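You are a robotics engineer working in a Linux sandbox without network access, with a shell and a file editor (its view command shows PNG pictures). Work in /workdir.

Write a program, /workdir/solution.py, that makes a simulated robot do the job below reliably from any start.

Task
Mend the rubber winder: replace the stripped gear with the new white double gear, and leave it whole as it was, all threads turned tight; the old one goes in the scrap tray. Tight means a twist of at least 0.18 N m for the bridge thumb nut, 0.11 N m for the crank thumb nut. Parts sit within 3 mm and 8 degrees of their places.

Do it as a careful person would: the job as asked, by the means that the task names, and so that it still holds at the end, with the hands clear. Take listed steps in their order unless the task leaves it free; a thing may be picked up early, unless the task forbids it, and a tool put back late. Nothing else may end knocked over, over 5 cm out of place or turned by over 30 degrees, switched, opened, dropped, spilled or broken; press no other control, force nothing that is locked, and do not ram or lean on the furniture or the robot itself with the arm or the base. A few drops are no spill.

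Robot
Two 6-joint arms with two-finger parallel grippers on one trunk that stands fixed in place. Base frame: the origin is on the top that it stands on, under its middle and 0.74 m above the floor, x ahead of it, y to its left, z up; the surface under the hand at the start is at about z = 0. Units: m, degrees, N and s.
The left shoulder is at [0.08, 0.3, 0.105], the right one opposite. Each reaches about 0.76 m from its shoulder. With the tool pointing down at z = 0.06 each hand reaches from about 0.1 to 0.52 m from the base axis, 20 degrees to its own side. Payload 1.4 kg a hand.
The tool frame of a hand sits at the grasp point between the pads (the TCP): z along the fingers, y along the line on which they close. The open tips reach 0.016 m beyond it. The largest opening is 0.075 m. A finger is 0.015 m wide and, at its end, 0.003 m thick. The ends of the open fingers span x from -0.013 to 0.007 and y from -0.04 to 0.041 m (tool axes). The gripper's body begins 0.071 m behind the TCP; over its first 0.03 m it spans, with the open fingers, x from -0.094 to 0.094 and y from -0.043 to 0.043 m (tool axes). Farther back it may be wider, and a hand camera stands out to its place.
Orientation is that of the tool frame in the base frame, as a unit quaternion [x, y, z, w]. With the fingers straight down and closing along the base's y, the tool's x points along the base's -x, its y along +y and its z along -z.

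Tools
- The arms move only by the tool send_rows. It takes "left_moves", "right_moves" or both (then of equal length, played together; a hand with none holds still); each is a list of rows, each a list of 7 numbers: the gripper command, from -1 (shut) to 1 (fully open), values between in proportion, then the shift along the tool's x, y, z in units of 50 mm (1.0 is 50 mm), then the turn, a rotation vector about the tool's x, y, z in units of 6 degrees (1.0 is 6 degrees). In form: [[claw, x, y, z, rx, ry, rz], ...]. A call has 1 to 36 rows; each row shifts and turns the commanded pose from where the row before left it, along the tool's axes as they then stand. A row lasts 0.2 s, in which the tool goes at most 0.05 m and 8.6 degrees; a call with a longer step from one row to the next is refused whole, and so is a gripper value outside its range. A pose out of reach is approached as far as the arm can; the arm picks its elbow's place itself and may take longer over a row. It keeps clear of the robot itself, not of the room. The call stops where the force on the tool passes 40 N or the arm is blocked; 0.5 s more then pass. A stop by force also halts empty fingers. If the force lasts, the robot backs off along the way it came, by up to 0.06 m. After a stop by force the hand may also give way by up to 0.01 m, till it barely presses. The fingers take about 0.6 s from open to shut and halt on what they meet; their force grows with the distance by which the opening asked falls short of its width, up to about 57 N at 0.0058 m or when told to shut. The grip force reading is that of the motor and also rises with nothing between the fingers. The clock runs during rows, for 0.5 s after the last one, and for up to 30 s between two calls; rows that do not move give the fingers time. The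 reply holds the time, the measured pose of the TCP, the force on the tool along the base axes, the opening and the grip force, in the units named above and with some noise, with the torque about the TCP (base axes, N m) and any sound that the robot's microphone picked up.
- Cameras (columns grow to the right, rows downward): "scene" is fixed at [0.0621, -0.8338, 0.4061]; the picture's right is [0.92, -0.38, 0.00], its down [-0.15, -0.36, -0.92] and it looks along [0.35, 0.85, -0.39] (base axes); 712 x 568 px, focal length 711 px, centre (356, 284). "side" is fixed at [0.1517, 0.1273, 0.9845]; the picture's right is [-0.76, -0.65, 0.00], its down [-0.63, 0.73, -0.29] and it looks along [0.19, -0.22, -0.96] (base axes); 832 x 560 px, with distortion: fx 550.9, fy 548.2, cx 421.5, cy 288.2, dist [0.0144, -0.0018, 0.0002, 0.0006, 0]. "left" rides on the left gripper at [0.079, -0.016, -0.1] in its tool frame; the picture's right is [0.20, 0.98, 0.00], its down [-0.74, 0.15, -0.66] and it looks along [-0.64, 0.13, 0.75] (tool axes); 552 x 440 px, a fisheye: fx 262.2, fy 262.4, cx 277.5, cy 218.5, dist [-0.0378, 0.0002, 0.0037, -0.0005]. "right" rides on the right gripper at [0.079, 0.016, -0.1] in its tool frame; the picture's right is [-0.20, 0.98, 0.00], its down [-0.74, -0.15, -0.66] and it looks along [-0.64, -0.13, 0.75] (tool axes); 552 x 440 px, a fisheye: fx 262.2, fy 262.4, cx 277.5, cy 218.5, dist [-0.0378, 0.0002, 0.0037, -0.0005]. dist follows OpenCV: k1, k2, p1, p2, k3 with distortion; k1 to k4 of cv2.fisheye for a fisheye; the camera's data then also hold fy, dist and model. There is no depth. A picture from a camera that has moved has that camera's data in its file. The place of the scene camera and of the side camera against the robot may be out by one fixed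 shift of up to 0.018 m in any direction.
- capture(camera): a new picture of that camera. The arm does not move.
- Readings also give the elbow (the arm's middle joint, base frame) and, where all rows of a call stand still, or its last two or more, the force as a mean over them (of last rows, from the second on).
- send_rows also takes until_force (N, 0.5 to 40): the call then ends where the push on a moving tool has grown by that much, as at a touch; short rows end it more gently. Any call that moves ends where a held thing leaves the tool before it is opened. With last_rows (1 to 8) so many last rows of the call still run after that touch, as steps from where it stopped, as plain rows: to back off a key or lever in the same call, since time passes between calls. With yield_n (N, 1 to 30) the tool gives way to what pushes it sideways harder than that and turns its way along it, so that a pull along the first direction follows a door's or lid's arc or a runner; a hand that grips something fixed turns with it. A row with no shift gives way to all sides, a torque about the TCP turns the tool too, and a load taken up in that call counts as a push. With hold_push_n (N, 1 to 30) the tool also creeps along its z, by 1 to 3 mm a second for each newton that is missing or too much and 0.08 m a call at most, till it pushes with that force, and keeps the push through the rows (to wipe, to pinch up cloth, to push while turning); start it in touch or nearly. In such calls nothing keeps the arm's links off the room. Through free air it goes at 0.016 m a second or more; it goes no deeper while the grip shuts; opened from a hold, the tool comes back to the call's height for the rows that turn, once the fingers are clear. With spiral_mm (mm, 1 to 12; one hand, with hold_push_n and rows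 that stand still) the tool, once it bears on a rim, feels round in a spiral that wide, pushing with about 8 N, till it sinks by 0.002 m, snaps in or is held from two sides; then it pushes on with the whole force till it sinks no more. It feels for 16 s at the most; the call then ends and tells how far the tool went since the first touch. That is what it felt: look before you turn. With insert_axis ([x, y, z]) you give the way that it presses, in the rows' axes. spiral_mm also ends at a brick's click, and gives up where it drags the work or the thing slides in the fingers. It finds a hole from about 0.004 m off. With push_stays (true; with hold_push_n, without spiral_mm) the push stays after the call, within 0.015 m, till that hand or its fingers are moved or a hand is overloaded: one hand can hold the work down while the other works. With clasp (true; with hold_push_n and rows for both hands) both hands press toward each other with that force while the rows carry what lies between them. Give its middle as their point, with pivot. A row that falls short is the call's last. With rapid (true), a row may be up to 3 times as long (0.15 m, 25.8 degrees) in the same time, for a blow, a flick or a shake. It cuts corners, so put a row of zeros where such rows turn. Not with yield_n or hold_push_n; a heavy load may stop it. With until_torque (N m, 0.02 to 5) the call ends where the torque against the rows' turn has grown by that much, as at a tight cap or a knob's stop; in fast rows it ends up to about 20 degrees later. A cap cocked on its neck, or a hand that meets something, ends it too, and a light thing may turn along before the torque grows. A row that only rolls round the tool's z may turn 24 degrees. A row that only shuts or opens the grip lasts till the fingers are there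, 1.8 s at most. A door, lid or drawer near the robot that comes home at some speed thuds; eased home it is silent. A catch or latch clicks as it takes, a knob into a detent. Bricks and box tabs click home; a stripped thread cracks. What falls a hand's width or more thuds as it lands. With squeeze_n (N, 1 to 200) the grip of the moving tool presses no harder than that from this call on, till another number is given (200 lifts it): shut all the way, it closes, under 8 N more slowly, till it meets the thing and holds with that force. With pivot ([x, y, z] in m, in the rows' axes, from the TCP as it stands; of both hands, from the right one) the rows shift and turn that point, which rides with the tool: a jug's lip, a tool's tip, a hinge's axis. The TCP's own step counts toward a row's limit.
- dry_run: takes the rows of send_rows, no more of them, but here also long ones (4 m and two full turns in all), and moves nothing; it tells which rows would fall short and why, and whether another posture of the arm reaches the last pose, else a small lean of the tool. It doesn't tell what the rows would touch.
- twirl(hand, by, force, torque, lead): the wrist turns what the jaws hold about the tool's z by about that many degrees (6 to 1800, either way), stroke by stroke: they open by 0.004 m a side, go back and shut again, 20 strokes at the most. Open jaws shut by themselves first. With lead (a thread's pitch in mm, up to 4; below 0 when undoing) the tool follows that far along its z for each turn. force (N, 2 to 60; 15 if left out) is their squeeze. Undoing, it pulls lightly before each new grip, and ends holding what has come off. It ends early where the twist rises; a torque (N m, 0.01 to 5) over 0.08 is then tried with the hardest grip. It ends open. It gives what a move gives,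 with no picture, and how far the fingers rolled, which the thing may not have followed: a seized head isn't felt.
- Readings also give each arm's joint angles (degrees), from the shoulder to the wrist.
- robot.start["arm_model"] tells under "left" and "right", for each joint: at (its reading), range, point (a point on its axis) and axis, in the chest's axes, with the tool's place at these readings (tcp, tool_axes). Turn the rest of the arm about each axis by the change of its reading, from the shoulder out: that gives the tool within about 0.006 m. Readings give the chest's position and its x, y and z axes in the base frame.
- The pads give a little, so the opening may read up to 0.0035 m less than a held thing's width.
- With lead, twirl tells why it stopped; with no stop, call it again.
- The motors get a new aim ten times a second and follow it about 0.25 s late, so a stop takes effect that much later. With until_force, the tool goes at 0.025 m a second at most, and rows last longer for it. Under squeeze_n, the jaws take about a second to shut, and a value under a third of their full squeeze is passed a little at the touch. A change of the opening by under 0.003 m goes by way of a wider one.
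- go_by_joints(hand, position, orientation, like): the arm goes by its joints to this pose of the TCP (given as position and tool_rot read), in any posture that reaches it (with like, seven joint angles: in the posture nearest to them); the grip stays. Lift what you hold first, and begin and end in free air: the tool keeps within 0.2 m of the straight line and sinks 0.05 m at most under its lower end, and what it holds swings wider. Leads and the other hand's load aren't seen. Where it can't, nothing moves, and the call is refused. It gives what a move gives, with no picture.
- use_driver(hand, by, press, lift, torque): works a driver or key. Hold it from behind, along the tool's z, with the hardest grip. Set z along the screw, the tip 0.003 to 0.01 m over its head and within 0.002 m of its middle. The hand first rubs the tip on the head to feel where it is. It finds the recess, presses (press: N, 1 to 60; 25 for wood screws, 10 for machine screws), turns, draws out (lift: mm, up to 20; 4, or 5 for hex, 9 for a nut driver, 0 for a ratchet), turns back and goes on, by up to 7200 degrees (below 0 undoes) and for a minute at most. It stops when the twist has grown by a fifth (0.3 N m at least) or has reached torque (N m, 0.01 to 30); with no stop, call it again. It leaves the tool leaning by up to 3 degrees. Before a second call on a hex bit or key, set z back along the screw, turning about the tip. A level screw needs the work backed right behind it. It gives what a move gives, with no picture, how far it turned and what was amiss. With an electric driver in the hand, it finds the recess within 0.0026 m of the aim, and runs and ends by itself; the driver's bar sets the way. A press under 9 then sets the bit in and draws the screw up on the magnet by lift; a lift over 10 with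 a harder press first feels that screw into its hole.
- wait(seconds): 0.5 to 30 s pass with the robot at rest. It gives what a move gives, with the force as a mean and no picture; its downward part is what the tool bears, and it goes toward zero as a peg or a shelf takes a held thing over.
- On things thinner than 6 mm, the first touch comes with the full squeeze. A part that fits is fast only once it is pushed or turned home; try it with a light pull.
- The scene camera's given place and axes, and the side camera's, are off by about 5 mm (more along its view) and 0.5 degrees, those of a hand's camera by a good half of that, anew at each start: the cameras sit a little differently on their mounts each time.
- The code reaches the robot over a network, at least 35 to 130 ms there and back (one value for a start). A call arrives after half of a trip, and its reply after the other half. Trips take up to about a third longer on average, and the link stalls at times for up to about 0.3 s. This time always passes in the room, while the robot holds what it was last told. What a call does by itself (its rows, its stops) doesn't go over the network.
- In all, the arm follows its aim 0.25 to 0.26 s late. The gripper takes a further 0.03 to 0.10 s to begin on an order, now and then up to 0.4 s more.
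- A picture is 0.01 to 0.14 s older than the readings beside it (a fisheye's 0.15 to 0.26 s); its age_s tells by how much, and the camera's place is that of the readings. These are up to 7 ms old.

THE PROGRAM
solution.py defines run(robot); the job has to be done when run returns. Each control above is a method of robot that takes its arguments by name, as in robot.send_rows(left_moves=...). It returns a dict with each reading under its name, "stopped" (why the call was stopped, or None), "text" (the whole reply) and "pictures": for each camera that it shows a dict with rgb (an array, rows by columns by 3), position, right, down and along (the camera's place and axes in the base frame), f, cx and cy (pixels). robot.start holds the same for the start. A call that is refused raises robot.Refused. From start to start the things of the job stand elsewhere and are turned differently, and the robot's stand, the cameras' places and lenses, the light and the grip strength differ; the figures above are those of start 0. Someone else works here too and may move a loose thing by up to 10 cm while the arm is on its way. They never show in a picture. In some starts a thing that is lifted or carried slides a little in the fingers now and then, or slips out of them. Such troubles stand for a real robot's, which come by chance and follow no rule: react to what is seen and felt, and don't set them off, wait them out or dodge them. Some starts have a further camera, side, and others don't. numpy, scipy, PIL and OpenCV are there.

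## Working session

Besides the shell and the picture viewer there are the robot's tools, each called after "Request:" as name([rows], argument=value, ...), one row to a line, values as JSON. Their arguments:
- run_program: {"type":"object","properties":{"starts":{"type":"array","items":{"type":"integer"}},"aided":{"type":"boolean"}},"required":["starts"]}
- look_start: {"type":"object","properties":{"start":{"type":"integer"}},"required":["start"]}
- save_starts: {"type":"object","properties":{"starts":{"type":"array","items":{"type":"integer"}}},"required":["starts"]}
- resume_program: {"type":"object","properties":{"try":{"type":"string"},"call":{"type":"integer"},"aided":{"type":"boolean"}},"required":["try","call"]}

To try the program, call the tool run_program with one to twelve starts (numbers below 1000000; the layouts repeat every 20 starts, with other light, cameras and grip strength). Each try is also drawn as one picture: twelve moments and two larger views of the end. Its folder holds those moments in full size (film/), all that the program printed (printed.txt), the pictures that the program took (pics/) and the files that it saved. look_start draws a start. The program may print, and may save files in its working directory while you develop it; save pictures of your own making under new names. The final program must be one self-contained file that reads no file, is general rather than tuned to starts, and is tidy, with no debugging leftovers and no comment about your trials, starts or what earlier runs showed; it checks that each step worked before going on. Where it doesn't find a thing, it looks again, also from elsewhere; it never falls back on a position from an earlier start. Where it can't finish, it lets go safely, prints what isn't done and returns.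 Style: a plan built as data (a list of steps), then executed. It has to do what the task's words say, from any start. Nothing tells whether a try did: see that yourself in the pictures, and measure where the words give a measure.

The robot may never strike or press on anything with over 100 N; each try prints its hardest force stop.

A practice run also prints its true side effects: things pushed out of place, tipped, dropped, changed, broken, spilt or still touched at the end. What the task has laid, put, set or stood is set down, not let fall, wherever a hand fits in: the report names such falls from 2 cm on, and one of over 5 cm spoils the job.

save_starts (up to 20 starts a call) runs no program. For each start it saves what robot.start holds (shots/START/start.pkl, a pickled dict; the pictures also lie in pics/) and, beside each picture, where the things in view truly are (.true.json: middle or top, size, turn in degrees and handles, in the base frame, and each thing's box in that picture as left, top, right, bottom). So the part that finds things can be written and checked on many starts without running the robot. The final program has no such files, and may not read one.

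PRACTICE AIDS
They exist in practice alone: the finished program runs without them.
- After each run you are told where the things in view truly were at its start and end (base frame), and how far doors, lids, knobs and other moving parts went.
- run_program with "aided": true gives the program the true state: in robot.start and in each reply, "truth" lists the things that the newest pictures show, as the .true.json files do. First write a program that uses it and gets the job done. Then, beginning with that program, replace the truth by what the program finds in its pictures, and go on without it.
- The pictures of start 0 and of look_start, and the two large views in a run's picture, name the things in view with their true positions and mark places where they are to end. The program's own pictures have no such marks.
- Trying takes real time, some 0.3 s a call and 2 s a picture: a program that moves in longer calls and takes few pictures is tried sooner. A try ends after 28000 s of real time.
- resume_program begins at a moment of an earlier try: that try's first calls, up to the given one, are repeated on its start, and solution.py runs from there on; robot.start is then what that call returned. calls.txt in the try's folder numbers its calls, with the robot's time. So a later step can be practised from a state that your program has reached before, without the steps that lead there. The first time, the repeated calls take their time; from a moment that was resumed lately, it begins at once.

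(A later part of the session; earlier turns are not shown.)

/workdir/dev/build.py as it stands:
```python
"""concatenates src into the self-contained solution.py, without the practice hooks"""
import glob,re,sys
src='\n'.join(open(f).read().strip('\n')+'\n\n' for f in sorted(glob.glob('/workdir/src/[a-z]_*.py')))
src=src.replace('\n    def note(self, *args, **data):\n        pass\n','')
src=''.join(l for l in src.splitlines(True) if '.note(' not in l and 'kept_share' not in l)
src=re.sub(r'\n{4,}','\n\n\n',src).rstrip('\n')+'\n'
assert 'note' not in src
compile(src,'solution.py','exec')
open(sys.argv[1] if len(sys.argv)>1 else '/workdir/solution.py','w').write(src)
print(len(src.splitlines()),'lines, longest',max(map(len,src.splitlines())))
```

Request:
run_program(starts=[275,201,231,237,217,221,216,211,220,204,209,215], aided=true)

```text
start 275: the program ran to its end; ended at 582 s after 246 calls; force stops 0; side effects: none; picture: runs/033_start275/film.png
truly, at the start (base frame, m): pinion middle [0.305, -0.02, 0.068], turned -90.0 degrees; white double gear middle [0.307, -0.319, 0.019], turned -168.0 degrees; drive gear middle [0.305, -0.1, 0.082], turned -90.0 degrees; gear bridge middle [0.305, -0.071, 0.086], turned -90.0 degrees; crank middle [0.305, -0.074, 0.115], turned -90.0 degrees; bridge thumb nut middle [0.305, 0.006, 0.096], turned -90.0 degrees; bridge thumb nut middle [0.305, -0.148, 0.096], turned -90.0 degrees; crank thumb nut middle [0.305, -0.1, 0.123], turned -90.0 degrees; stripped gear middle [0.305, -0.06, 0.063], turned -90.0 degrees; scrap tray top [0.275, 0.26, 0.013], turned -90.0 degrees; scrap tray middle [0.275, 0.26, 0.022], turned -90.0 degrees; winder board middle [0.345, -0.07, 0.014], turned -90.0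 degrees; winder frame middle [0.305, -0.07, 0.071], turned -90.0 degrees; winder leaflet middle [0.635, -0.07, 0.133], turned -90.0 degrees; ring weight middle [0.285, -0.61, 0.01], turned -90.0 degrees; ring weight middle [0.22, -0.61, 0.01], turned -90.0 degrees
truly, at the end (base frame, m): pinion middle [0.305, -0.02, 0.068], turned -90.0 degrees; white double gear middle [0.388, -0.301, 0.019], turned -168.0 degrees; drive gear middle [0.305, -0.1, 0.082], turned -90.0 degrees; spacer collar middle [0.305, -0.06, 0.078], turned -90.0 degrees; gear bridge middle [0.283, -0.385, 0.026], turned 157.0 degrees; crank middle [0.275, 0.125, 0.035], turned -91.0 degrees; bridge thumb nut middle [0.331, -0.407, 0.016], turned -26.0 degrees; bridge thumb nut middle [0.239, -0.368, 0.016], turned 13.0 degrees; crank thumb nut middle [0.412, -0.171, 0.016], turned 21.0 degrees; stripped gear middle [0.305, -0.06, 0.063], turned -90.0 degrees; scrap tray top [0.275, 0.26, 0.013], turned -90.0 degrees; scrap tray middle [0.275, 0.26, 0.022], turned -90.0 degrees; ring weight middle [0.285, -0.61, 0.01], turned -90.0 degrees; ring weight middle [0.22, -0.61, 0.01], turned -90.0 degrees; bare wing panel middle [0.089, -0.595, 0.014], turned 90.0 degrees; ring weight middle [0.285, -0.675, 0.01], turned -90.0 degrees
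done 582.4 cpu 31

start 201: the program ran to its end; ended at 638 s after 271 calls; force stops 0; side effects: none; picture: runs/033_start201/film.png
truly, at the start (base frame, m): pinion middle [0.355, -0.02, 0.068], turned -90.0 degrees; white double gear middle [0.328, -0.324, 0.019], turned -54.0 degrees; drive gear middle [0.355, -0.1, 0.082], turned -90.0 degrees; gear bridge middle [0.355, -0.071, 0.086], turned -90.0 degrees; crank middle [0.355, -0.074, 0.115], turned -90.0 degrees; bridge thumb nut middle [0.355, 0.006, 0.096], turned -90.0 degrees; bridge thumb nut middle [0.355, -0.148, 0.096], turned -90.0 degrees; crank thumb nut middle [0.355, -0.1, 0.123], turned -90.0 degrees; stripped gear middle [0.355, -0.06, 0.063], turned -90.0 degrees; scrap tray top [0.325, 0.26, 0.013], turned -90.0 degrees; scrap tray middle [0.325, 0.26, 0.022], turned -90.0 degrees; winder frame middle [0.355, -0.07, 0.071], turned -90.0 degrees; winder board middle [0.395, -0.07, 0.014], turned -90.0 degrees; ring weight middle [0.335, -0.61, 0.01], turned -90.0 degrees; ring weight middle [0.27, -0.61, 0.01], turned -90.0 degrees; winder leaflet middle [0.685, -0.07, 0.133], turned -90.0 degrees
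truly, at the end (base frame, m): pinion middle [0.355, -0.02, 0.068], turned -90.0 degrees; white double gear middle [0.385, -0.361, 0.019], turned -65.0 degrees; drive gear middle [0.355, -0.1, 0.082], turned -90.0 degrees; spacer collar middle [0.355, -0.06, 0.078], turned -90.0 degrees; gear bridge middle [0.387, -0.285, 0.026], turned -175.0 degrees; crank middle [0.325, 0.125, 0.035], turned -90.0 degrees; bridge thumb nut middle [0.437, -0.278, 0.016], turned 2.0 degrees; bridge thumb nut middle [0.339, -0.287, 0.016], turned 15.0 degrees; crank thumb nut middle [0.234, -0.19, 0.016], turned 59.0 degrees; stripped gear middle [0.355, -0.06, 0.063], turned -90.0 degrees; scrap tray top [0.325, 0.26, 0.013], turned -90.0 degrees; scrap tray middle [0.325, 0.26, 0.022], turned -90.0 degrees; winder frame middle [0.355, -0.07, 0.071], turned -90.0 degrees; winder board middle [0.395, -0.07, 0.014], turned -90.0 degrees; winder leaflet middle [0.685, -0.07, 0.133], turned -90.0 degrees
done 342.8 cpu 17
done 637.4 cpu 34

start 231: the program ran to its end; ended at 675 s after 293 calls; force stops 0; side effects: none; picture: runs/033_start231/film.png
truly, at the start (base frame, m): pinion middle [0.355, -0.17, 0.068], turned -90.0 degrees; white double gear middle [0.324, -0.479, 0.019], turned -117.0 degrees; drive gear middle [0.355, -0.25, 0.082], turned -90.0 degrees; gear bridge middle [0.355, -0.221, 0.086], turned -90.0 degrees; crank middle [0.355, -0.224, 0.115], turned -90.0 degrees; bridge thumb nut middle [0.355, -0.144, 0.096], turned -90.0 degrees; bridge thumb nut middle [0.355, -0.298, 0.096], turned -90.0 degrees; crank thumb nut middle [0.355, -0.25, 0.123], turned -90.0 degrees; stripped gear middle [0.355, -0.21, 0.063], turned -90.0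 degrees; scrap tray top [0.325, 0.11, 0.013], turned -90.0 degrees; winder frame middle [0.355, -0.22, 0.071], turned -90.0 degrees; winder board middle [0.395, -0.22, 0.014], turned -90.0 degrees; scrap tray middle [0.325, 0.11, 0.022], turned -90.0 degrees; winder leaflet middle [0.685, -0.22, 0.133], turned -90.0 degrees
truly, at the end (base frame, m): pinion middle [0.355, -0.17, 0.068], turned -90.0 degrees; white double gear middle [0.295, -0.549, 0.019], turned -140.0 degrees; drive gear middle [0.354, -0.25, 0.082], turned -90.0 degrees; spacer collar middle [0.354, -0.21, 0.078], turned -90.0 degrees; gear bridge middle [0.369, -0.512, 0.026], turned 144.0 degrees; crank middle [0.324, -0.025, 0.035], turned -90.0 degrees; bridge thumb nut middle [0.41, -0.541, 0.016], turned -8.0 degrees; crank thumb nut middle [0.425, -0.371, 0.016], turned 17.0 degrees; stripped gear middle [0.354, -0.21, 0.063], turned -90.0 degrees; scrap tray top [0.325, 0.11, 0.013], turned -90.0 degrees; scrap tray middle [0.325, 0.11, 0.022], turned -90.0 degrees; ring weight middle [0.335, -0.76, 0.01], turned -90.0 degrees; ring weight middle [0.27, -0.76, 0.01], turned -90.0 degrees; winder frame middle [0.355, -0.22, 0.071], turned -90.0 degrees; winder board middle [0.395, -0.22, 0.014], turned -90.0 degrees; ring weight middle [0.335, -0.825, 0.01], turned -90.0 degrees
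done 352.5 cpu 18
Trouble: the right arm halted: stopped in row 7 (right hand): the held thing left the tool; the commanded pose is now the measured one.
done 674.5 cpu 37

start 237: the program ran to its end; ended at 634 s after 272 calls; force stops 0; side effects: none; picture: runs/033_start237/film.png
truly, at the start (base frame, m): pinion middle [0.305, -0.12, 0.068], turned -90.0 degrees; white double gear middle [0.319, -0.442, 0.019], turned 95.0 degrees; drive gear middle [0.305, -0.2, 0.082], turned -90.0 degrees; gear bridge middle [0.305, -0.171, 0.086], turned -90.0 degrees; crank middle [0.305, -0.174, 0.115], turned -90.0 degrees; bridge thumb nut middle [0.305, -0.094, 0.096], turned -90.0 degrees; bridge thumb nut middle [0.305, -0.248, 0.096], turned -90.0 degrees; crank thumb nut middle [0.305, -0.2, 0.123], turned -90.0 degrees; stripped gear middle [0.305, -0.16, 0.063], turned -90.0 degrees; scrap tray top [0.275, 0.16, 0.013], turned -90.0 degrees; winder board middle [0.345, -0.17, 0.014], turned -90.0 degrees; winder frame middle [0.305, -0.17, 0.071], turned -90.0 degrees; scrap tray middle [0.275, 0.16, 0.022], turned -90.0 degrees; winder leaflet middle [0.635, -0.17, 0.133], turned -90.0 degrees; ring weight middle [0.285, -0.71, 0.01], turned -90.0 degrees
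truly, at the end (base frame, m): pinion middle [0.304, -0.12, 0.068], turned -90.0 degrees; white double gear middle [0.28, -0.5, 0.019], turned 80.0 degrees; drive gear middle [0.305, -0.2, 0.082], turned -90.0 degrees; spacer collar middle [0.305, -0.16, 0.078], turned -90.0 degrees; gear bridge middle [0.31, -0.435, 0.026], turned 151.0 degrees; crank middle [0.275, 0.025, 0.035], turned -90.0 degrees; bridge thumb nut middle [0.358, -0.463, 0.016], turned -31.0 degrees; bridge thumb nut middle [0.266, -0.412, 0.016], turned 42.0 degrees; crank thumb nut middle [0.414, -0.229, 0.016], turned 39.0 degrees; stripped gear middle [0.305, -0.16, 0.063], turned -90.0 degrees; scrap tray top [0.275, 0.16, 0.013], turned -90.0 degrees; scrap tray middle [0.275, 0.16, 0.022], turned -90.0 degrees; winder frame middle [0.305, -0.17, 0.071], turned -90.0 degrees; winder board middle [0.345, -0.17, 0.014], turned -90.0 degrees; ring weight middle [0.285, -0.71, 0.01], turned -90.0 degrees; ring weight middle [0.22, -0.71, 0.01], turned -90.0 degrees
done 344.2 cpu 17
Trouble: the new gear has slipped out.
done 633.5 cpu 35

start 217: the program ran to its end; ended at 694 s after 288 calls; force stops 0; side effects: none; picture: runs/033_start217/film.png
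truly, at the start (base frame, m): pinion middle [0.305, -0.12, 0.068], turned -90.0 degrees; white double gear middle [0.319, -0.442, 0.019], turned 95.0 degrees; drive gear middle [0.305, -0.2, 0.082], turned -90.0 degrees; gear bridge middle [0.305, -0.171, 0.086], turned -90.0 degrees; crank middle [0.305, -0.174, 0.115], turned -90.0 degrees; bridge thumb nut middle [0.305, -0.094, 0.096], turned -90.0 degrees; bridge thumb nut middle [0.305, -0.248, 0.096], turned -90.0 degrees; crank thumb nut middle [0.305, -0.2, 0.123], turned -90.0 degrees; stripped gear middle [0.305, -0.16, 0.063], turned -90.0 degrees; scrap tray top [0.275, 0.16, 0.013], turned -90.0 degrees; winder board middle [0.345, -0.17, 0.014], turned -90.0 degrees; winder frame middle [0.305, -0.17, 0.071], turned -90.0 degrees; scrap tray middle [0.275, 0.16, 0.022], turned -90.0 degrees; winder leaflet middle [0.635, -0.17, 0.133], turned -90.0 degrees; ring weight middle [0.285, -0.71, 0.01], turned -90.0 degrees
truly, at the end (base frame, m): pinion middle [0.305, -0.12, 0.068], turned -90.0 degrees; white double gear middle [0.286, -0.52, 0.019], turned 80.0 degrees; drive gear middle [0.305, -0.2, 0.082], turned -90.0 degrees; spacer collar middle [0.305, -0.16, 0.078], turned -90.0 degrees; gear bridge middle [0.274, -0.429, 0.026], turned 150.0 degrees; crank middle [0.276, 0.025, 0.035], turned -91.0 degrees; bridge thumb nut middle [0.317, -0.454, 0.016], turned -34.0 degrees; bridge thumb nut middle [0.231, -0.404, 0.016], turned 82.0 degrees; crank thumb nut middle [0.431, -0.19, 0.016], turned 46.0 degrees; stripped gear middle [0.305, -0.16, 0.063], turned -90.0 degrees; scrap tray top [0.275, 0.16, 0.013], turned -90.0 degrees; scrap tray middle [0.275, 0.16, 0.022], turned -90.0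 degrees; winder frame middle [0.305, -0.17, 0.071], turned -90.0 degrees; winder board middle [0.345, -0.17, 0.014], turned -90.0 degrees; ring weight middle [0.285, -0.71, 0.01], turned -90.0 degrees; ring weight middle [0.22, -0.71, 0.01], turned -90.0 degrees
done 348.2 cpu 18
Trouble: something is in the way of the left nut.
done 693.4 cpu 38

start 221: the program ran to its end; ended at 670 s after 289 calls; force stops 0; side effects: none; picture: runs/033_start221/film.png
truly, at the start (base frame, m): pinion middle [0.355, -0.02, 0.068], turned -90.0 degrees; white double gear middle [0.328, -0.324, 0.019], turned -54.0 degrees; drive gear middle [0.355, -0.1, 0.082], turned -90.0 degrees; gear bridge middle [0.355, -0.071, 0.086], turned -90.0 degrees; crank middle [0.355, -0.074, 0.115], turned -90.0 degrees; bridge thumb nut middle [0.355, 0.006, 0.096], turned -90.0 degrees; bridge thumb nut middle [0.355, -0.148, 0.096], turned -90.0 degrees; crank thumb nut middle [0.355, -0.1, 0.123], turned -90.0 degrees; stripped gear middle [0.355, -0.06, 0.063], turned -90.0 degrees; scrap tray top [0.325, 0.26, 0.013], turned -90.0 degrees; scrap tray middle [0.325, 0.26, 0.022], turned -90.0 degrees; winder frame middle [0.355, -0.07, 0.071], turned -90.0 degrees; winder board middle [0.395, -0.07, 0.014], turned -90.0 degrees; ring weight middle [0.335, -0.61, 0.01], turned -90.0 degrees; ring weight middle [0.27, -0.61, 0.01], turned -90.0 degrees; winder leaflet middle [0.685, -0.07, 0.133], turned -90.0 degrees
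truly, at the end (base frame, m): pinion middle [0.355, -0.02, 0.068], turned -90.0 degrees; white double gear middle [0.325, -0.401, 0.019], turned -75.0 degrees; drive gear middle [0.355, -0.1, 0.082], turned -90.0 degrees; spacer collar middle [0.355, -0.06, 0.078], turned -90.0 degrees; gear bridge middle [0.37, -0.325, 0.026], turned 174.0 degrees; crank middle [0.325, 0.125, 0.035], turned -90.0 degrees; bridge thumb nut middle [0.42, -0.332, 0.016], turned -7.0 degrees; bridge thumb nut middle [0.322, -0.322, 0.016], turned 78.0 degrees; crank thumb nut middle [0.392, -0.24, 0.016], turned 34.0 degrees; stripped gear middle [0.355, -0.06, 0.063], turned -90.0 degrees; scrap tray top [0.325, 0.26, 0.013], turned -90.0 degrees; scrap tray middle [0.325, 0.26, 0.022], turned -90.0 degrees; winder frame middle [0.355, -0.07, 0.071], turned -90.0 degrees; winder board middle [0.395, -0.07, 0.014], turned -90.0 degrees; ring weight middle [0.335, -0.61, 0.01], turned -90.0 degrees; ring weight middle [0.27, -0.61, 0.01], turned -90.0 degrees
done 345.0 cpu 17
Trouble: the right nut is not where it was.
done 669.7 cpu 41

start 216: the program ran to its end; ended at 607 s after 261 calls; force stops 0; side effects: none; picture: runs/033_start216/film.png
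truly, at the start (base frame, m): pinion middle [0.355, -0.12, 0.068], turned -90.0 degrees; white double gear middle [0.27, -0.384, 0.019], turned 99.0 degrees; drive gear middle [0.355, -0.2, 0.082], turned -90.0 degrees; gear bridge middle [0.355, -0.171, 0.086], turned -90.0 degrees; crank middle [0.355, -0.174, 0.115], turned -90.0 degrees; bridge thumb nut middle [0.355, -0.094, 0.096], turned -90.0 degrees; bridge thumb nut middle [0.355, -0.248, 0.096], turned -90.0 degrees; crank thumb nut middle [0.355, -0.2, 0.123], turned -90.0 degrees; stripped gear middle [0.355, -0.16, 0.063], turned -90.0 degrees; scrap tray top [0.325, 0.16, 0.013], turned -90.0 degrees; winder frame middle [0.355, -0.17, 0.071], turned -90.0 degrees; winder board middle [0.395, -0.17, 0.014], turned -90.0 degrees; scrap tray middle [0.325, 0.16, 0.022], turned -90.0 degrees; winder leaflet middle [0.685, -0.17, 0.133], turned -90.0 degrees; ring weight middle [0.335, -0.71, 0.01], turned -90.0 degrees; ring weight middle [0.27, -0.71, 0.01], turned -90.0 degrees
truly, at the end (base frame, m): pinion middle [0.355, -0.12, 0.068], turned -90.0 degrees; white double gear middle [0.265, -0.479, 0.019], turned 83.0 degrees; drive gear middle [0.355, -0.2, 0.082], turned -90.0 degrees; spacer collar middle [0.355, -0.16, 0.078], turned -90.0 degrees; gear bridge middle [0.31, -0.416, 0.026], turned 157.0 degrees; crank middle [0.325, 0.025, 0.035], turned -91.0 degrees; bridge thumb nut middle [0.359, -0.435, 0.016], turned -12.0 degrees; bridge thumb nut middle [0.267, -0.397, 0.016], turned 99.0 degrees; crank thumb nut middle [0.435, -0.31, 0.016], turned 24.0 degrees; stripped gear middle [0.355, -0.16, 0.063], turned -90.0 degrees; scrap tray top [0.325, 0.16, 0.013], turned -90.0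 degrees; scrap tray middle [0.325, 0.16, 0.022], turned -90.0 degrees; winder frame middle [0.355, -0.17, 0.071], turned -90.0 degrees; winder board middle [0.395, -0.17, 0.014], turned -90.0 degrees; ring weight middle [0.335, -0.71, 0.01], turned -90.0 degrees; ring weight middle [0.27, -0.71, 0.01], turned -90.0 degrees
done 333.4 cpu 17
done 606.8 cpu 33

start 211: the program ran to its end; ended at 673 s after 291 calls; force stops 0; side effects: none; picture: runs/033_start211/film.png
truly, at the start (base frame, m): pinion middle [0.355, -0.17, 0.068], turned -90.0 degrees; white double gear middle [0.324, -0.479, 0.019], turned -117.0 degrees; drive gear middle [0.355, -0.25, 0.082], turned -90.0 degrees; gear bridge middle [0.355, -0.221, 0.086], turned -90.0 degrees; crank middle [0.355, -0.224, 0.115], turned -90.0 degrees; bridge thumb nut middle [0.355, -0.144, 0.096], turned -90.0 degrees; bridge thumb nut middle [0.355, -0.298, 0.096], turned -90.0 degrees; crank thumb nut middle [0.355, -0.25, 0.123], turned -90.0 degrees; stripped gear middle [0.355, -0.21, 0.063], turned -90.0 degrees; scrap tray top [0.325, 0.11, 0.013], turned -90.0 degrees; winder frame middle [0.355, -0.22, 0.071], turned -90.0 degrees; winder board middle [0.395, -0.22, 0.014], turned -90.0 degrees; scrap tray middle [0.325, 0.11, 0.022], turned -90.0 degrees; winder leaflet middle [0.685, -0.22, 0.133], turned -90.0 degrees
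truly, at the end (base frame, m): pinion middle [0.355, -0.17, 0.068], turned -90.0 degrees; white double gear middle [0.283, -0.538, 0.019], turned -141.0 degrees; drive gear middle [0.355, -0.25, 0.082], turned -90.0 degrees; spacer collar middle [0.355, -0.21, 0.078], turned -90.0 degrees; gear bridge middle [0.281, -0.445, 0.026], turned 144.0 degrees; crank middle [0.326, -0.025, 0.035], turned -91.0 degrees; bridge thumb nut middle [0.322, -0.474, 0.016], turned -11.0 degrees; bridge thumb nut middle [0.244, -0.418, 0.016], turned 27.0 degrees; crank thumb nut middle [0.423, -0.371, 0.016], turned 18.0 degrees; stripped gear middle [0.355, -0.21, 0.063], turned -90.0 degrees; scrap tray top [0.325, 0.11, 0.013], turned -90.0 degrees; scrap tray middle [0.325, 0.11, 0.022], turned -90.0 degrees; winder frame middle [0.355, -0.22, 0.071], turned -90.0 degrees; winder board middle [0.395, -0.22, 0.014], turned -90.0 degrees; ring weight middle [0.27, -0.76, 0.01], turned -90.0 degrees; bare wing panel middle [0.139, -0.745, 0.014], turned 90.0 degrees
done 345.8 cpu 18
Trouble: something is in the way of the left nut.
done 673.1 cpu 40

start 220: the program ran to its end; ended at 673 s after 294 calls; force stops 0; side effects: none; picture: runs/033_start220/film.png
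truly, at the start (base frame, m): pinion middle [0.355, -0.12, 0.068], turned -90.0 degrees; white double gear middle [0.273, -0.405, 0.019], turned 171.0 degrees; drive gear middle [0.355, -0.2, 0.082], turned -90.0 degrees; gear bridge middle [0.355, -0.171, 0.086], turned -90.0 degrees; crank middle [0.355, -0.174, 0.115], turned -90.0 degrees; bridge thumb nut middle [0.355, -0.094, 0.096], turned -90.0 degrees; bridge thumb nut middle [0.355, -0.248, 0.096], turned -90.0 degrees; crank thumb nut middle [0.355, -0.2, 0.123], turned -90.0 degrees; stripped gear middle [0.355, -0.16, 0.063], turned -90.0 degrees; scrap tray top [0.325, 0.16, 0.013], turned -90.0 degrees; winder frame middle [0.355, -0.17, 0.071], turned -90.0 degrees; winder board middle [0.395, -0.17, 0.014], turned -90.0 degrees; scrap tray middle [0.325, 0.16, 0.022], turned -90.0 degrees; winder leaflet middle [0.685, -0.17, 0.133], turned -90.0 degrees; ring weight middle [0.335, -0.71, 0.01], turned -90.0 degrees; ring weight middle [0.27, -0.71, 0.01], turned -90.0 degrees
truly, at the end (base frame, m): pinion middle [0.355, -0.12, 0.068], turned -90.0 degrees; white double gear middle [0.274, -0.331, 0.019], turned -169.0 degrees; drive gear middle [0.355, -0.2, 0.082], turned -90.0 degrees; spacer collar middle [0.355, -0.16, 0.078], turned -90.0 degrees; gear bridge middle [0.306, -0.432, 0.026], turned 155.0 degrees; crank middle [0.326, 0.024, 0.035], turned -90.0 degrees; bridge thumb nut middle [0.353, -0.456, 0.016], turned 1.0 degrees; bridge thumb nut middle [0.261, -0.413, 0.016], turned 114.0 degrees; crank thumb nut middle [0.354, -0.392, 0.016], turned 21.0 degrees; stripped gear middle [0.355, -0.16, 0.063], turned -90.0 degrees; scrap tray top [0.325, 0.16, 0.013], turned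 -90.0 degrees; scrap tray middle [0.325, 0.16, 0.022], turned -90.0 degrees; winder frame middle [0.355, -0.17, 0.071], turned -90.0 degrees; ring weight middle [0.335, -0.71, 0.01], turned -90.0 degrees; winder board middle [0.395, -0.17, 0.014], turned -90.0 degrees; ring weight middle [0.27, -0.71, 0.01], turned -90.0 degrees
done 349.7 cpu 18
done 672.9 cpu 42

start 204: the program ran to its end; ended at 286 s after 139 calls; force stops 0; side effects: none; picture: runs/033_start204/film.png
truly, at the start (base frame, m): pinion middle [0.305, -0.12, 0.068], turned -90.0 degrees; white double gear middle [0.197, -0.257, 0.019], turned 137.0 degrees; drive gear middle [0.305, -0.2, 0.082], turned -90.0 degrees; gear bridge middle [0.305, -0.171, 0.086], turned -90.0 degrees; crank middle [0.305, -0.174, 0.115], turned -90.0 degrees; bridge thumb nut middle [0.305, -0.094, 0.096], turned -90.0 degrees; bridge thumb nut middle [0.305, -0.248, 0.096], turned -90.0 degrees; crank thumb nut middle [0.305, -0.2, 0.123], turned -90.0 degrees; stripped gear middle [0.305, -0.16, 0.063], turned -90.0 degrees; scrap tray top [0.275, 0.16, 0.013], turned -90.0 degrees; winder board middle [0.345, -0.17, 0.014], turned -90.0 degrees; winder frame middle [0.305, -0.17, 0.071], turned -90.0 degrees; scrap tray middle [0.275, 0.16, 0.022], turned -90.0 degrees; winder leaflet middle [0.635, -0.17, 0.133], turned -90.0 degrees; ring weight middle [0.285, -0.71, 0.01], turned -90.0 degrees
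truly, at the end (base frame, m): pinion middle [0.305, -0.12, 0.068], turned -90.0 degrees; white double gear middle [0.278, 0.158, 0.023], turned 166.0 degrees; drive gear middle [0.305, -0.2, 0.082], turned -90.0 degrees; gear bridge middle [0.305, -0.171, 0.086], turned -90.0 degrees; crank middle [0.305, -0.174, 0.115], turned -90.0 degrees; bridge thumb nut middle [0.305, -0.094, 0.096], turned -90.0 degrees; bridge thumb nut middle [0.305, -0.248, 0.096], turned -90.0 degrees; crank thumb nut middle [0.305, -0.2, 0.123], turned -90.0 degrees; stripped gear middle [0.305, -0.16, 0.063], turned -90.0 degrees; scrap tray top [0.278, 0.16, 0.013], turned -90.0 degrees; winder frame middle [0.305, -0.17, 0.071], turned -90.0 degrees; winder board middle [0.345, -0.17, 0.014], turned -90.0 degrees; scrap tray middle [0.278, 0.16, 0.022], turned -90.0 degrees; ring weight middle [0.285, -0.71, 0.01], turned -90.0 degrees; ring weight middle [0.22, -0.71, 0.01], turned -90.0 degrees; winder leaflet middle [0.635, -0.17, 0.133], turned -90.0 degrees
done 46.8 cpu 9
done 119.3 cpu 13
Trouble: something is in the way of the old gear.
Trouble: something is in the way of the old gear.
Trouble: something is in the way of the old gear.
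done 286.2 cpu 29

start 209: the program ran to its end; ended at 220 s after 105 calls; force stops 0; side effects: none; picture: runs/033_start209/film.png
truly, at the start (base frame, m): pinion middle [0.355, -0.17, 0.068], turned -90.0 degrees; white double gear middle [0.326, -0.377, 0.019], turned 69.0 degrees; drive gear middle [0.355, -0.25, 0.082], turned -90.0 degrees; spacer collar middle [0.355, -0.21, 0.078], turned -90.0 degrees; gear bridge middle [0.355, -0.221, 0.086], turned -90.0 degrees; crank middle [0.355, -0.224, 0.115], turned -90.0 degrees; bridge thumb nut middle [0.355, -0.144, 0.096], turned -90.0 degrees; bridge thumb nut middle [0.355, -0.298, 0.096], turned -90.0 degrees; crank thumb nut middle [0.355, -0.25, 0.123], turned -90.0 degrees; stripped gear middle [0.355, -0.21, 0.063], turned -90.0 degrees; scrap tray top [0.325, 0.11, 0.013], turned -90.0 degrees; winder frame middle [0.355, -0.22, 0.071], turned -90.0 degrees; winder board middle [0.395, -0.22, 0.014], turned -90.0 degrees; scrap tray middle [0.325, 0.11, 0.022], turned -90.0 degrees; winder leaflet middle [0.685, -0.22, 0.133], turned -90.0 degrees
truly, at the end (base frame, m): pinion middle [0.355, -0.17, 0.068], turned -90.0 degrees; white double gear middle [0.324, 0.109, 0.023], turned 162.0 degrees; drive gear middle [0.355, -0.25, 0.082], turned -90.0 degrees; spacer collar middle [0.355, -0.21, 0.078], turned -90.0 degrees; gear bridge middle [0.355, -0.221, 0.086], turned -90.0 degrees; crank middle [0.355, -0.224, 0.115], turned -90.0 degrees; bridge thumb nut middle [0.355, -0.144, 0.096], turned -90.0 degrees; bridge thumb nut middle [0.355, -0.298, 0.096], turned -90.0 degrees; crank thumb nut middle [0.355, -0.25, 0.123], turned -90.0 degrees; stripped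 gear middle [0.355, -0.21, 0.063], turned -90.0 degrees; scrap tray top [0.323, 0.11, 0.013], turned -89.0 degrees; winder frame middle [0.355, -0.22, 0.071], turned -90.0 degrees; winder board middle [0.395, -0.22, 0.014], turned -90.0 degrees; scrap tray middle [0.323, 0.11, 0.022], turned -89.0 degrees; ring weight middle [0.335, -0.76, 0.01], turned -90.0 degrees; ring weight middle [0.27, -0.76, 0.01], turned -90.0 degrees
done 45.2 cpu 9
done 78.6 cpu 10
Trouble: something is in the way of the old gear.
done 219.6 cpu 24

start 215: the program ran to its end; ended at 234 s after 111 calls; force stops 0; side effects: none; picture: runs/033_start215/film.png
truly, at the start (base frame, m): pinion middle [0.305, -0.02, 0.068], turned -90.0 degrees; white double gear middle [0.307, -0.319, 0.019], turned -168.0 degrees; drive gear middle [0.305, -0.1, 0.082], turned -90.0 degrees; gear bridge middle [0.305, -0.071, 0.086], turned -90.0 degrees; crank middle [0.305, -0.074, 0.115], turned -90.0 degrees; bridge thumb nut middle [0.305, 0.006, 0.096], turned -90.0 degrees; bridge thumb nut middle [0.305, -0.148, 0.096], turned -90.0 degrees; crank thumb nut middle [0.305, -0.1, 0.123], turned -90.0 degrees; stripped gear middle [0.305, -0.06, 0.063], turned -90.0 degrees; scrap tray top [0.275, 0.26, 0.013], turned -90.0 degrees; scrap tray middle [0.275, 0.26, 0.022], turned -90.0 degrees; winder board middle [0.345, -0.07, 0.014], turned -90.0 degrees; winder frame middle [0.305, -0.07, 0.071], turned -90.0 degrees; winder leaflet middle [0.635, -0.07, 0.133], turned -90.0 degrees; ring weight middle [0.285, -0.61, 0.01], turned -90.0 degrees; ring weight middle [0.22, -0.61, 0.01], turned -90.0 degrees
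truly, at the end (base frame, m): pinion middle [0.305, -0.02, 0.068], turned -90.0 degrees; white double gear middle [0.274, 0.26, 0.023], turned -27.0 degrees; drive gear middle [0.305, -0.1, 0.082], turned -90.0 degrees; gear bridge middle [0.305, -0.071, 0.086], turned -90.0 degrees; crank middle [0.305, -0.074, 0.115], turned -90.0 degrees; bridge thumb nut middle [0.305, 0.006, 0.096], turned -90.0 degrees; bridge thumb nut middle [0.305, -0.148, 0.096], turned -90.0 degrees; crank thumb nut middle [0.305, -0.1, 0.123], turned -90.0 degrees; stripped gear middle [0.305, -0.06, 0.063], turned -90.0 degrees; scrap tray top [0.274, 0.26, 0.013], turned -90.0 degrees; scrap tray middle [0.274, 0.26, 0.022], turned -90.0 degrees; ring weight middle [0.285, -0.61, 0.01], turned -90.0 degrees; ring weight middle [0.22, -0.61, 0.01], turned -90.0 degrees; ring weight middle [0.285, -0.675, 0.01], turned -90.0 degrees; ring weight middle [0.22, -0.675, 0.01], turned -90.0 degrees; bare wing panel middle [0.089, -0.595, 0.014], turned 90.0 degrees
done 43.3 cpu 8
done 74.9 cpu 10
Trouble: something is in the way of the old gear.
Trouble: something is in the way of the old gear.
done 234.3 cpu 23
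```

```bash
cd /workdir; python dev/build.py; for d in runs/033_start*; do echo "#${d##*start}"; grep -h "TROUBLE\|MISSING\|STAND UP\|SAYS\|== make\|== park_on_t\|== scrap\|SQUARE\|seat " $d/events.txt | cut -c1-110 | tail -n +2 | tr '\n' '|' | cut -c1-1300; echo; done
```

```text
1940 lines, longest 134
#201
138 seat left nut [-0.9 0.9 2.4 0.7 -0.3 -0.1] F [-1.7, -0.7, 3.1]|== make_trestle left nut: call 141 t 356 cpu 17|142 MISSING new gear|219 STAND UP lean 46 rel 1 left 0|222 seat right nut [-3.8 0.4 -0.7 0.5 1.3 -0.0] F [-1.2, -1.1, 4.0]|237 seat new gear [-0.4 -0.9 -0.1 0.1 -0.0 -0.1] F [-2.1, -0.8, 3.3]|250 seat right nut [-1.0 0.9 0.4 0.4 0.5 0.1] F [-1.0, -0.5, 4.2]|== make_trestle right nut: call 253 t 600 cpu 32|268 seat bridge [-0.9 -3.4 -0.2 0.9 0.2 -0.3] F [-4.2, -0.4, 3.2]|== park_on_trestles bridge: call 271 t 637 cpu 34|

#204
33 seat old gear [0.1 -0.8 -0.4 0.8 -0.8 -0.3] F [1.0, 0.6, 3.3]|51 seat old gear [-0.2 -2.9 -0.1 -0.7 -0.3 0.1] F [-0.6, -2.0, 4.4]|58 SQUARE [0. 0.]|80 seat old gear [3.8 -5.0 19.5 0.1 2.7 -0.4] F [-1.4, 1.0, 23.6]|80 TROUBLE something is in the way of the old gear|82 STAND UP lean 46 rel 9 left 0|87 seat old gear [8.1 -8.9 20.1 5.3 5.5 -0.4] F [-0.3, 1.3, 32.2]|87 TROUBLE something is in the way of the old gear|89 STAND UP lean 46 rel 6 left 0|94 seat old gear [4.0 -3.3 19.1 5.5 1.7 -0.8] F [-3.1, -1.8, 26.9]|94 TROUBLE something is in the way of the old gear|96 STAND UP lean 46 rel 9 left 0|99 seat old gear [0.1 1.6 -0.1 0.2 0.1 -0.2] F [-1.4, 2.0, 4.1]|107 SQUARE [0. 0.]|131 seat old gear [0.4 -1.0 0.4 -0.5 0.3 -0.2] F [-2.6, 1.2, 5.6]|== scrap new gear: call 136 t 278 cpu 29|

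#209
40 SQUARE [20.  0.]|62 seat old gear [3.4 -4.1 19.2 0.7 0.8 0.1] F [-2.5, 2.7, 17.2]|62 TROUBLE something is in the way of the old gear|64 STAND UP lean 46 rel 8 left 0|67 seat old gear [-0.6 -1.5 -0.0 -0.1 0.1 -0.1] F [-2.4, 1.2, 2.3]|75 SQUARE [0. 0.]|97 seat old gear [-0.0 0.1 -0.0 0.1 -0.1 0.1] F [-0.6, 1.3, 3.5]|== scrap new gear: call 102 t 211 cpu 24|

#211
147 seat left nut [1.4 -4.1 16.8 3.0 2.6 -0.5] F [-0.2, 0.1, 20.3]|147 TROUBLE something is in the way of the left nut|151 STAND UP lean 46 rel 1 left 0|154 seat left nut [-1.2 -1.9 -0.8 0.3 0.4 -0.3] F [-3.3, 0.4, 2.0]|159 MISSING new gear|178 SQUARE [0. 0.]|190 seat new gear [-2.3 1.5 -0.4 0.8 0.3 -0.0] F [-1.9, 2.7, 3.3]|203 seat left nut [-1.6 1.9 -0.1 0.9 0.6 0.1] F [-2.1, 1.6, 2.4]|== make_trestle left nut: call 206 t 482 cpu 33|269 seat right nut [1.6 -1.1 0.6 1.0 -0.0 -0.3] F [-1.1, 2.0, 6.8]|== make_trestle right nut: call 272 t 634 cpu 37|288 seat bridge [-2.1 0.5 -0.3 0.9 0.2 0.1] F [-2.6, 2.1, 4.6]|== park_on_trestles bridge: call 291 t 673 cpu 40|

#215
39 SQUARE [0. 0.]|59 seat old gear [4.2 0.4 17.0 -2.4 10.8 0.3] F [-0.2, -1.1, 31.7]|59 TROUBLE something is in the way of the old gear|61 STAND UP lean 46 rel 1 left 0|66 seat old gear [5.1 3.2 17.3 -0.5 4.5 0.6] F [3.4, 0.3, 22.1]|66 TROUBLE something is in the way of the old gear|68 STAND UP lean 46 rel 7 left 0|71 seat old gear [-0.7 1.2 0.5 -0.1 0.3 0.1] F [-1.9, 0.4, 2.5]|79 SQUARE [0. 0.]|103 seat old gear [-0.5 0.6 -0.2 0.2 -0.3 0.1] F [-1.3, 0.1, 4.3]|== scrap new gear: call 108 t 227 cpu 23|

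#216
136 seat left nut [-1.2 2.2 -0.3 1.0 -0.5 -0.1] F [-2.4, 0.2, 2.8]|== make_trestle left nut: call 139 t 347 cpu 18|140 MISSING new gear|207 STAND UP lean 46 rel 1 left 0|210 seat right nut [-1.2 1.0 -0.3 0.8 0.1 -0.1] F [-2.7, 1.4, 2.5]|225 seat new gear [0.3 0.7 -0.2 0.1 0.1 0.2] F [-2.5, 0.7, 3.8]|238 seat right nut [-1.7 1.1 0.2 0.6 0.5 -0.1] F [-2.2, 1.0, 4.2]|== make_trestle right nut: call 241 t 568 cpu 31|258 seat bridge [-3.2 -1.5 -0.6 0.9 -0.1 -0.3] F [-2.8, 1.0, 2.8]|== park_on_trestles bridge: call 261 t 607 cpu 33|

#217
141 seat left nut [6.4 -3.9 16.3 2.9 3.4 -0.1] F [0.4, -1.7, 19.4]|141 TROUBLE something is in the way of the left nut|143 STAND UP lean 46 rel 2 left 0|146 seat left nut [-0.2 -0.4 -0.2 0.2 0.8 0.3] F [-2.6, 0.6, 2.9]|151 MISSING new gear|171 SQUARE [0. 0.]|184 seat new gear [-0.1 -0.9 0.3 -0.4 -0.8 -0.4] F [-3.3, 1.6, 4.9]|198 seat left nut [-0.4 0.6 -0.4 0.2 -0.3 -0.0] F [-2.0, 1.1, 4.5]|== make_trestle left nut: call 201 t 496 cpu 32|267 seat right nut [0.8 1.8 -0.5 1.0 0.4 -0.2] F [-1.8, 0.1, 5.2]|== make_trestle right nut: call 270 t 655 cpu 36|285 seat bridge [-0.8 -1.0 -0.3 1.3 -0.1 -0.1] F [-2.9, 2.2, 4.5]|== park_on_trestles bridge: call 288 t 693 cpu 38|

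#220
145 seat left nut [0.0 -3.2 0.5 1.4 -1.1 -0.3] F [-1.8, 1.8, 2.0]|== make_trestle left nut: call 148 t 363 cpu 18|149 MISSING new gear|216 STAND UP lean 46 rel 0 left 0|219 seat right nut [-1.7 0.3 -0.3 0.3 0.2 -0.3] F [-1.8, 0.3, 3.8]|234 seat new gear [-1.1 -1.0 0.1 -0.4 0.3 -0.3] F [-1.9, -0.2, 4.8]|249 seat right nut [-1.2 0.5 -0.0 0.8 -0.2 -0.3] F [-1.0, -0.6, 5.0]|== make_trestle right nut: call 252 t 583 cpu 32|253 MISSING crank nut|273 seat crank nut [-0.9 -2.4 0.1 0.3 0.3 -0.8] F [-1.7, 0.4, 3.2]|291 seat bridge [-0.0 0.6 1.6 1.4 -0.5 -0.0] F [-2.9, 0.9, 4.2]|== park_on_trestles bridge: call 294 t 673 cpu 42|

#221
144 seat left nut [-2.5 -0.6 -0.4 0.8 -0.1 -0.1] F [-2.9, -0.3, 3.0]|== make_trestle left nut: call 147 t 358 cpu 18|148 MISSING new gear|221 STAND UP lean 46 rel 1 left 0|224 seat right nut [-3.6 -1.2 -0.5 0.1 -0.2 0.1] F [-0.4, -1.1, 3.7]|237 seat new gear [-0.2 -1.4 0.1 0.2 -0.3 -0.1] F [-2.6, 1.3, 4.3]|242 TROUBLE the right nut is not where it was|246 SQUARE [0. 0.]|269 seat right nut [-1.6 0.3 -0.0 0.3 0.7 -0.2] F [-2.1, 0.5, 3.4]|== make_trestle right nut: call 272 t 635 cpu 39|286 seat bridge [0.1 2.1 0.4 0.7 0.8 0.3] F [-4.1, -1.1, 4.3]|== park_on_trestles bridge: call 289 t 670 cpu 41|

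#231
149 seat left nut [-0.1 1.2 -0.6 0.9 -0.5 -0.0] F [-2.1, 1.3, 2.2]|== make_trestle left nut: call 152 t 368 cpu 19|153 MISSING new gear|168 SAYS stopped in row 7 (right hand): the held thing left the tool; the commanded pose is now the measured o|169 TROUBLE the right arm halted: stopped in row 7 (right hand): the held thing left the tool; the commanded p|173 SQUARE [0. 0.]|239 STAND UP lean 46 rel 0 left 0|242 seat right nut [0.8 0.0 -0.8 1.1 0.6 -0.1] F [-3.2, 0.8, 4.8]|255 seat new gear [0.4 1.0 0.4 0.4 -0.1 -0.0] F [-1.7, 1.9, 4.3]|270 seat right nut [-0.3 1.2 -0.2 0.9 0.5 -0.2] F [-2.6, 1.7, 1.7]|== make_trestle right nut: call 273 t 633 cpu 35|290 seat bridge [-0.9 -1.4 -0.1 1.2 -1.4 -0.5] F [-1.4, 2.4, 3.0]|== park_on_trestles bridge: call 293 t 674 cpu 37|

#237
141 seat left nut [1.6 -1.1 -0.7 0.9 -0.3 0.1] F [-2.0, 1.3, 2.8]|== make_trestle left nut: call 144 t 358 cpu 18|145 MISSING new gear|214 STAND UP lean 46 rel 1 left 0|217 seat right nut [1.8 2.3 -0.4 0.4 -0.2 0.1] F [-2.8, -1.7, 3.8]|235 SAYS stopped in row 10 (right hand): the held thing left the tool; the commanded pose is now the measured |236 TROUBLE the new gear has slipped out|240 SQUARE [0. 0.]|253 seat right nut [-3.0 0.7 -0.3 0.7 0.1 -0.0] F [-1.9, 0.5, 3.2]|== make_trestle right nut: call 256 t 598 cpu 33|269 seat bridge [-0.8 1.5 0.1 0.9 -0.1 -0.0] F [-3.3, 1.2, 3.8]|== park_on_trestles bridge: call 272 t 634 cpu 35|

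#275
140 seat left nut [-0.8 2.8 -0.8 1.3 -0.5 -0.2] F [-2.3, 0.6, 1.5]|== make_trestle left nut: call 143 t 351 cpu 18|217 seat right nut [-0.4 1.4 -0.2 0.9 -0.7 -0.2] F [-2.3, 0.5, 4.6]|== make_trestle right nut: call 220 t 515 cpu 23|221 MISSING new gear|243 seat bridge [-1.9 2.5 -0.6 1.0 -0.0 -0.2] F [-3.6, 1.1, 4.9]|== park_on_trestles bridge: call 246 t 582 cpu 31|
```

```bash
cd /workdir; python dev/unused.py; diff sol_032.py solution.py; cp solution.py sol_034.py; rm -rf src_034; cp -r src src_034; grep -n "^import\|^from" solution.py
```

```text
once ELBOW
unused squeezed opening
1115a1116,1118
>     def loose(self, *but):
>         return [part for part in self.lying(*but) if part.holds and not part.on_winder]
> 
1308,1309c1311,1312
<         for part in self.lying():
<             if part.holds and not part.on_winder and not part.lost and self.is_missing(part):
---
>         for part in self.loose():
>             if not part.lost and self.is_missing(part):
1311a1315,1320
>     def look_round(self, hand):
>         """Looks at each loose part, and seeks those that are no longer where they were."""
>         for part in self.loose():
>             self.peer(hand, part.middle)
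>             self.take_stock(hand, part)
> 
1328c1337
<         self.reserved = []
---
>         self.reserved, self.blocked = [], False
1434a1444
>                 self.unload(hand)
1449a1460,1465
>     def unload(self, hand):
>         """Frees a hand: what it holds is set down wherever there is room."""
>         if hand.load:
>             self.lift(hand)
>             self.stand_up(hand)
> 
1523a1540
>             self.blocked = True
1675a1693,1699
>     def make_room(self, part, pose, *but):
>         """Parks elsewhere what has come to lie where a part is to be set down."""
>         bodies = part.shape.bodies(pose) + self.right.gripper(pose @ part.grip(0), part.width + PLAY)
>         for other in self.loose(part, *but):
>             if headroom(apply(other.pose, other.shape.rims), bodies, 3) < 0:
>                 self.park(other)
> 
1677a1702
>         self.make_room(nut, self.trestle_for(nut))
1686a1712
>         self.make_room(part, self.trestles, *nuts)
1853a1880,1883
>                 if self.blocked:
>                     self.unload(hand)
>                     self.blocked = False
>                     self.look_round(hand)
1871,1874c1901,1902
<             if hand.load:
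<                 with suppress(Trouble):
<                     self.lift(hand)
<                     self.stand_up(hand)
---
>             with suppress(Trouble):
>                 self.unload(hand)
1:from collections import namedtuple
2:from contextlib import suppress
3:from functools import cached_property
4:from itertools import product
6:import cv2
7:import numpy as np
8:from scipy import ndimage
9:from scipy.spatial import ConvexHull
10:from scipy.spatial.transform import Rotation
```

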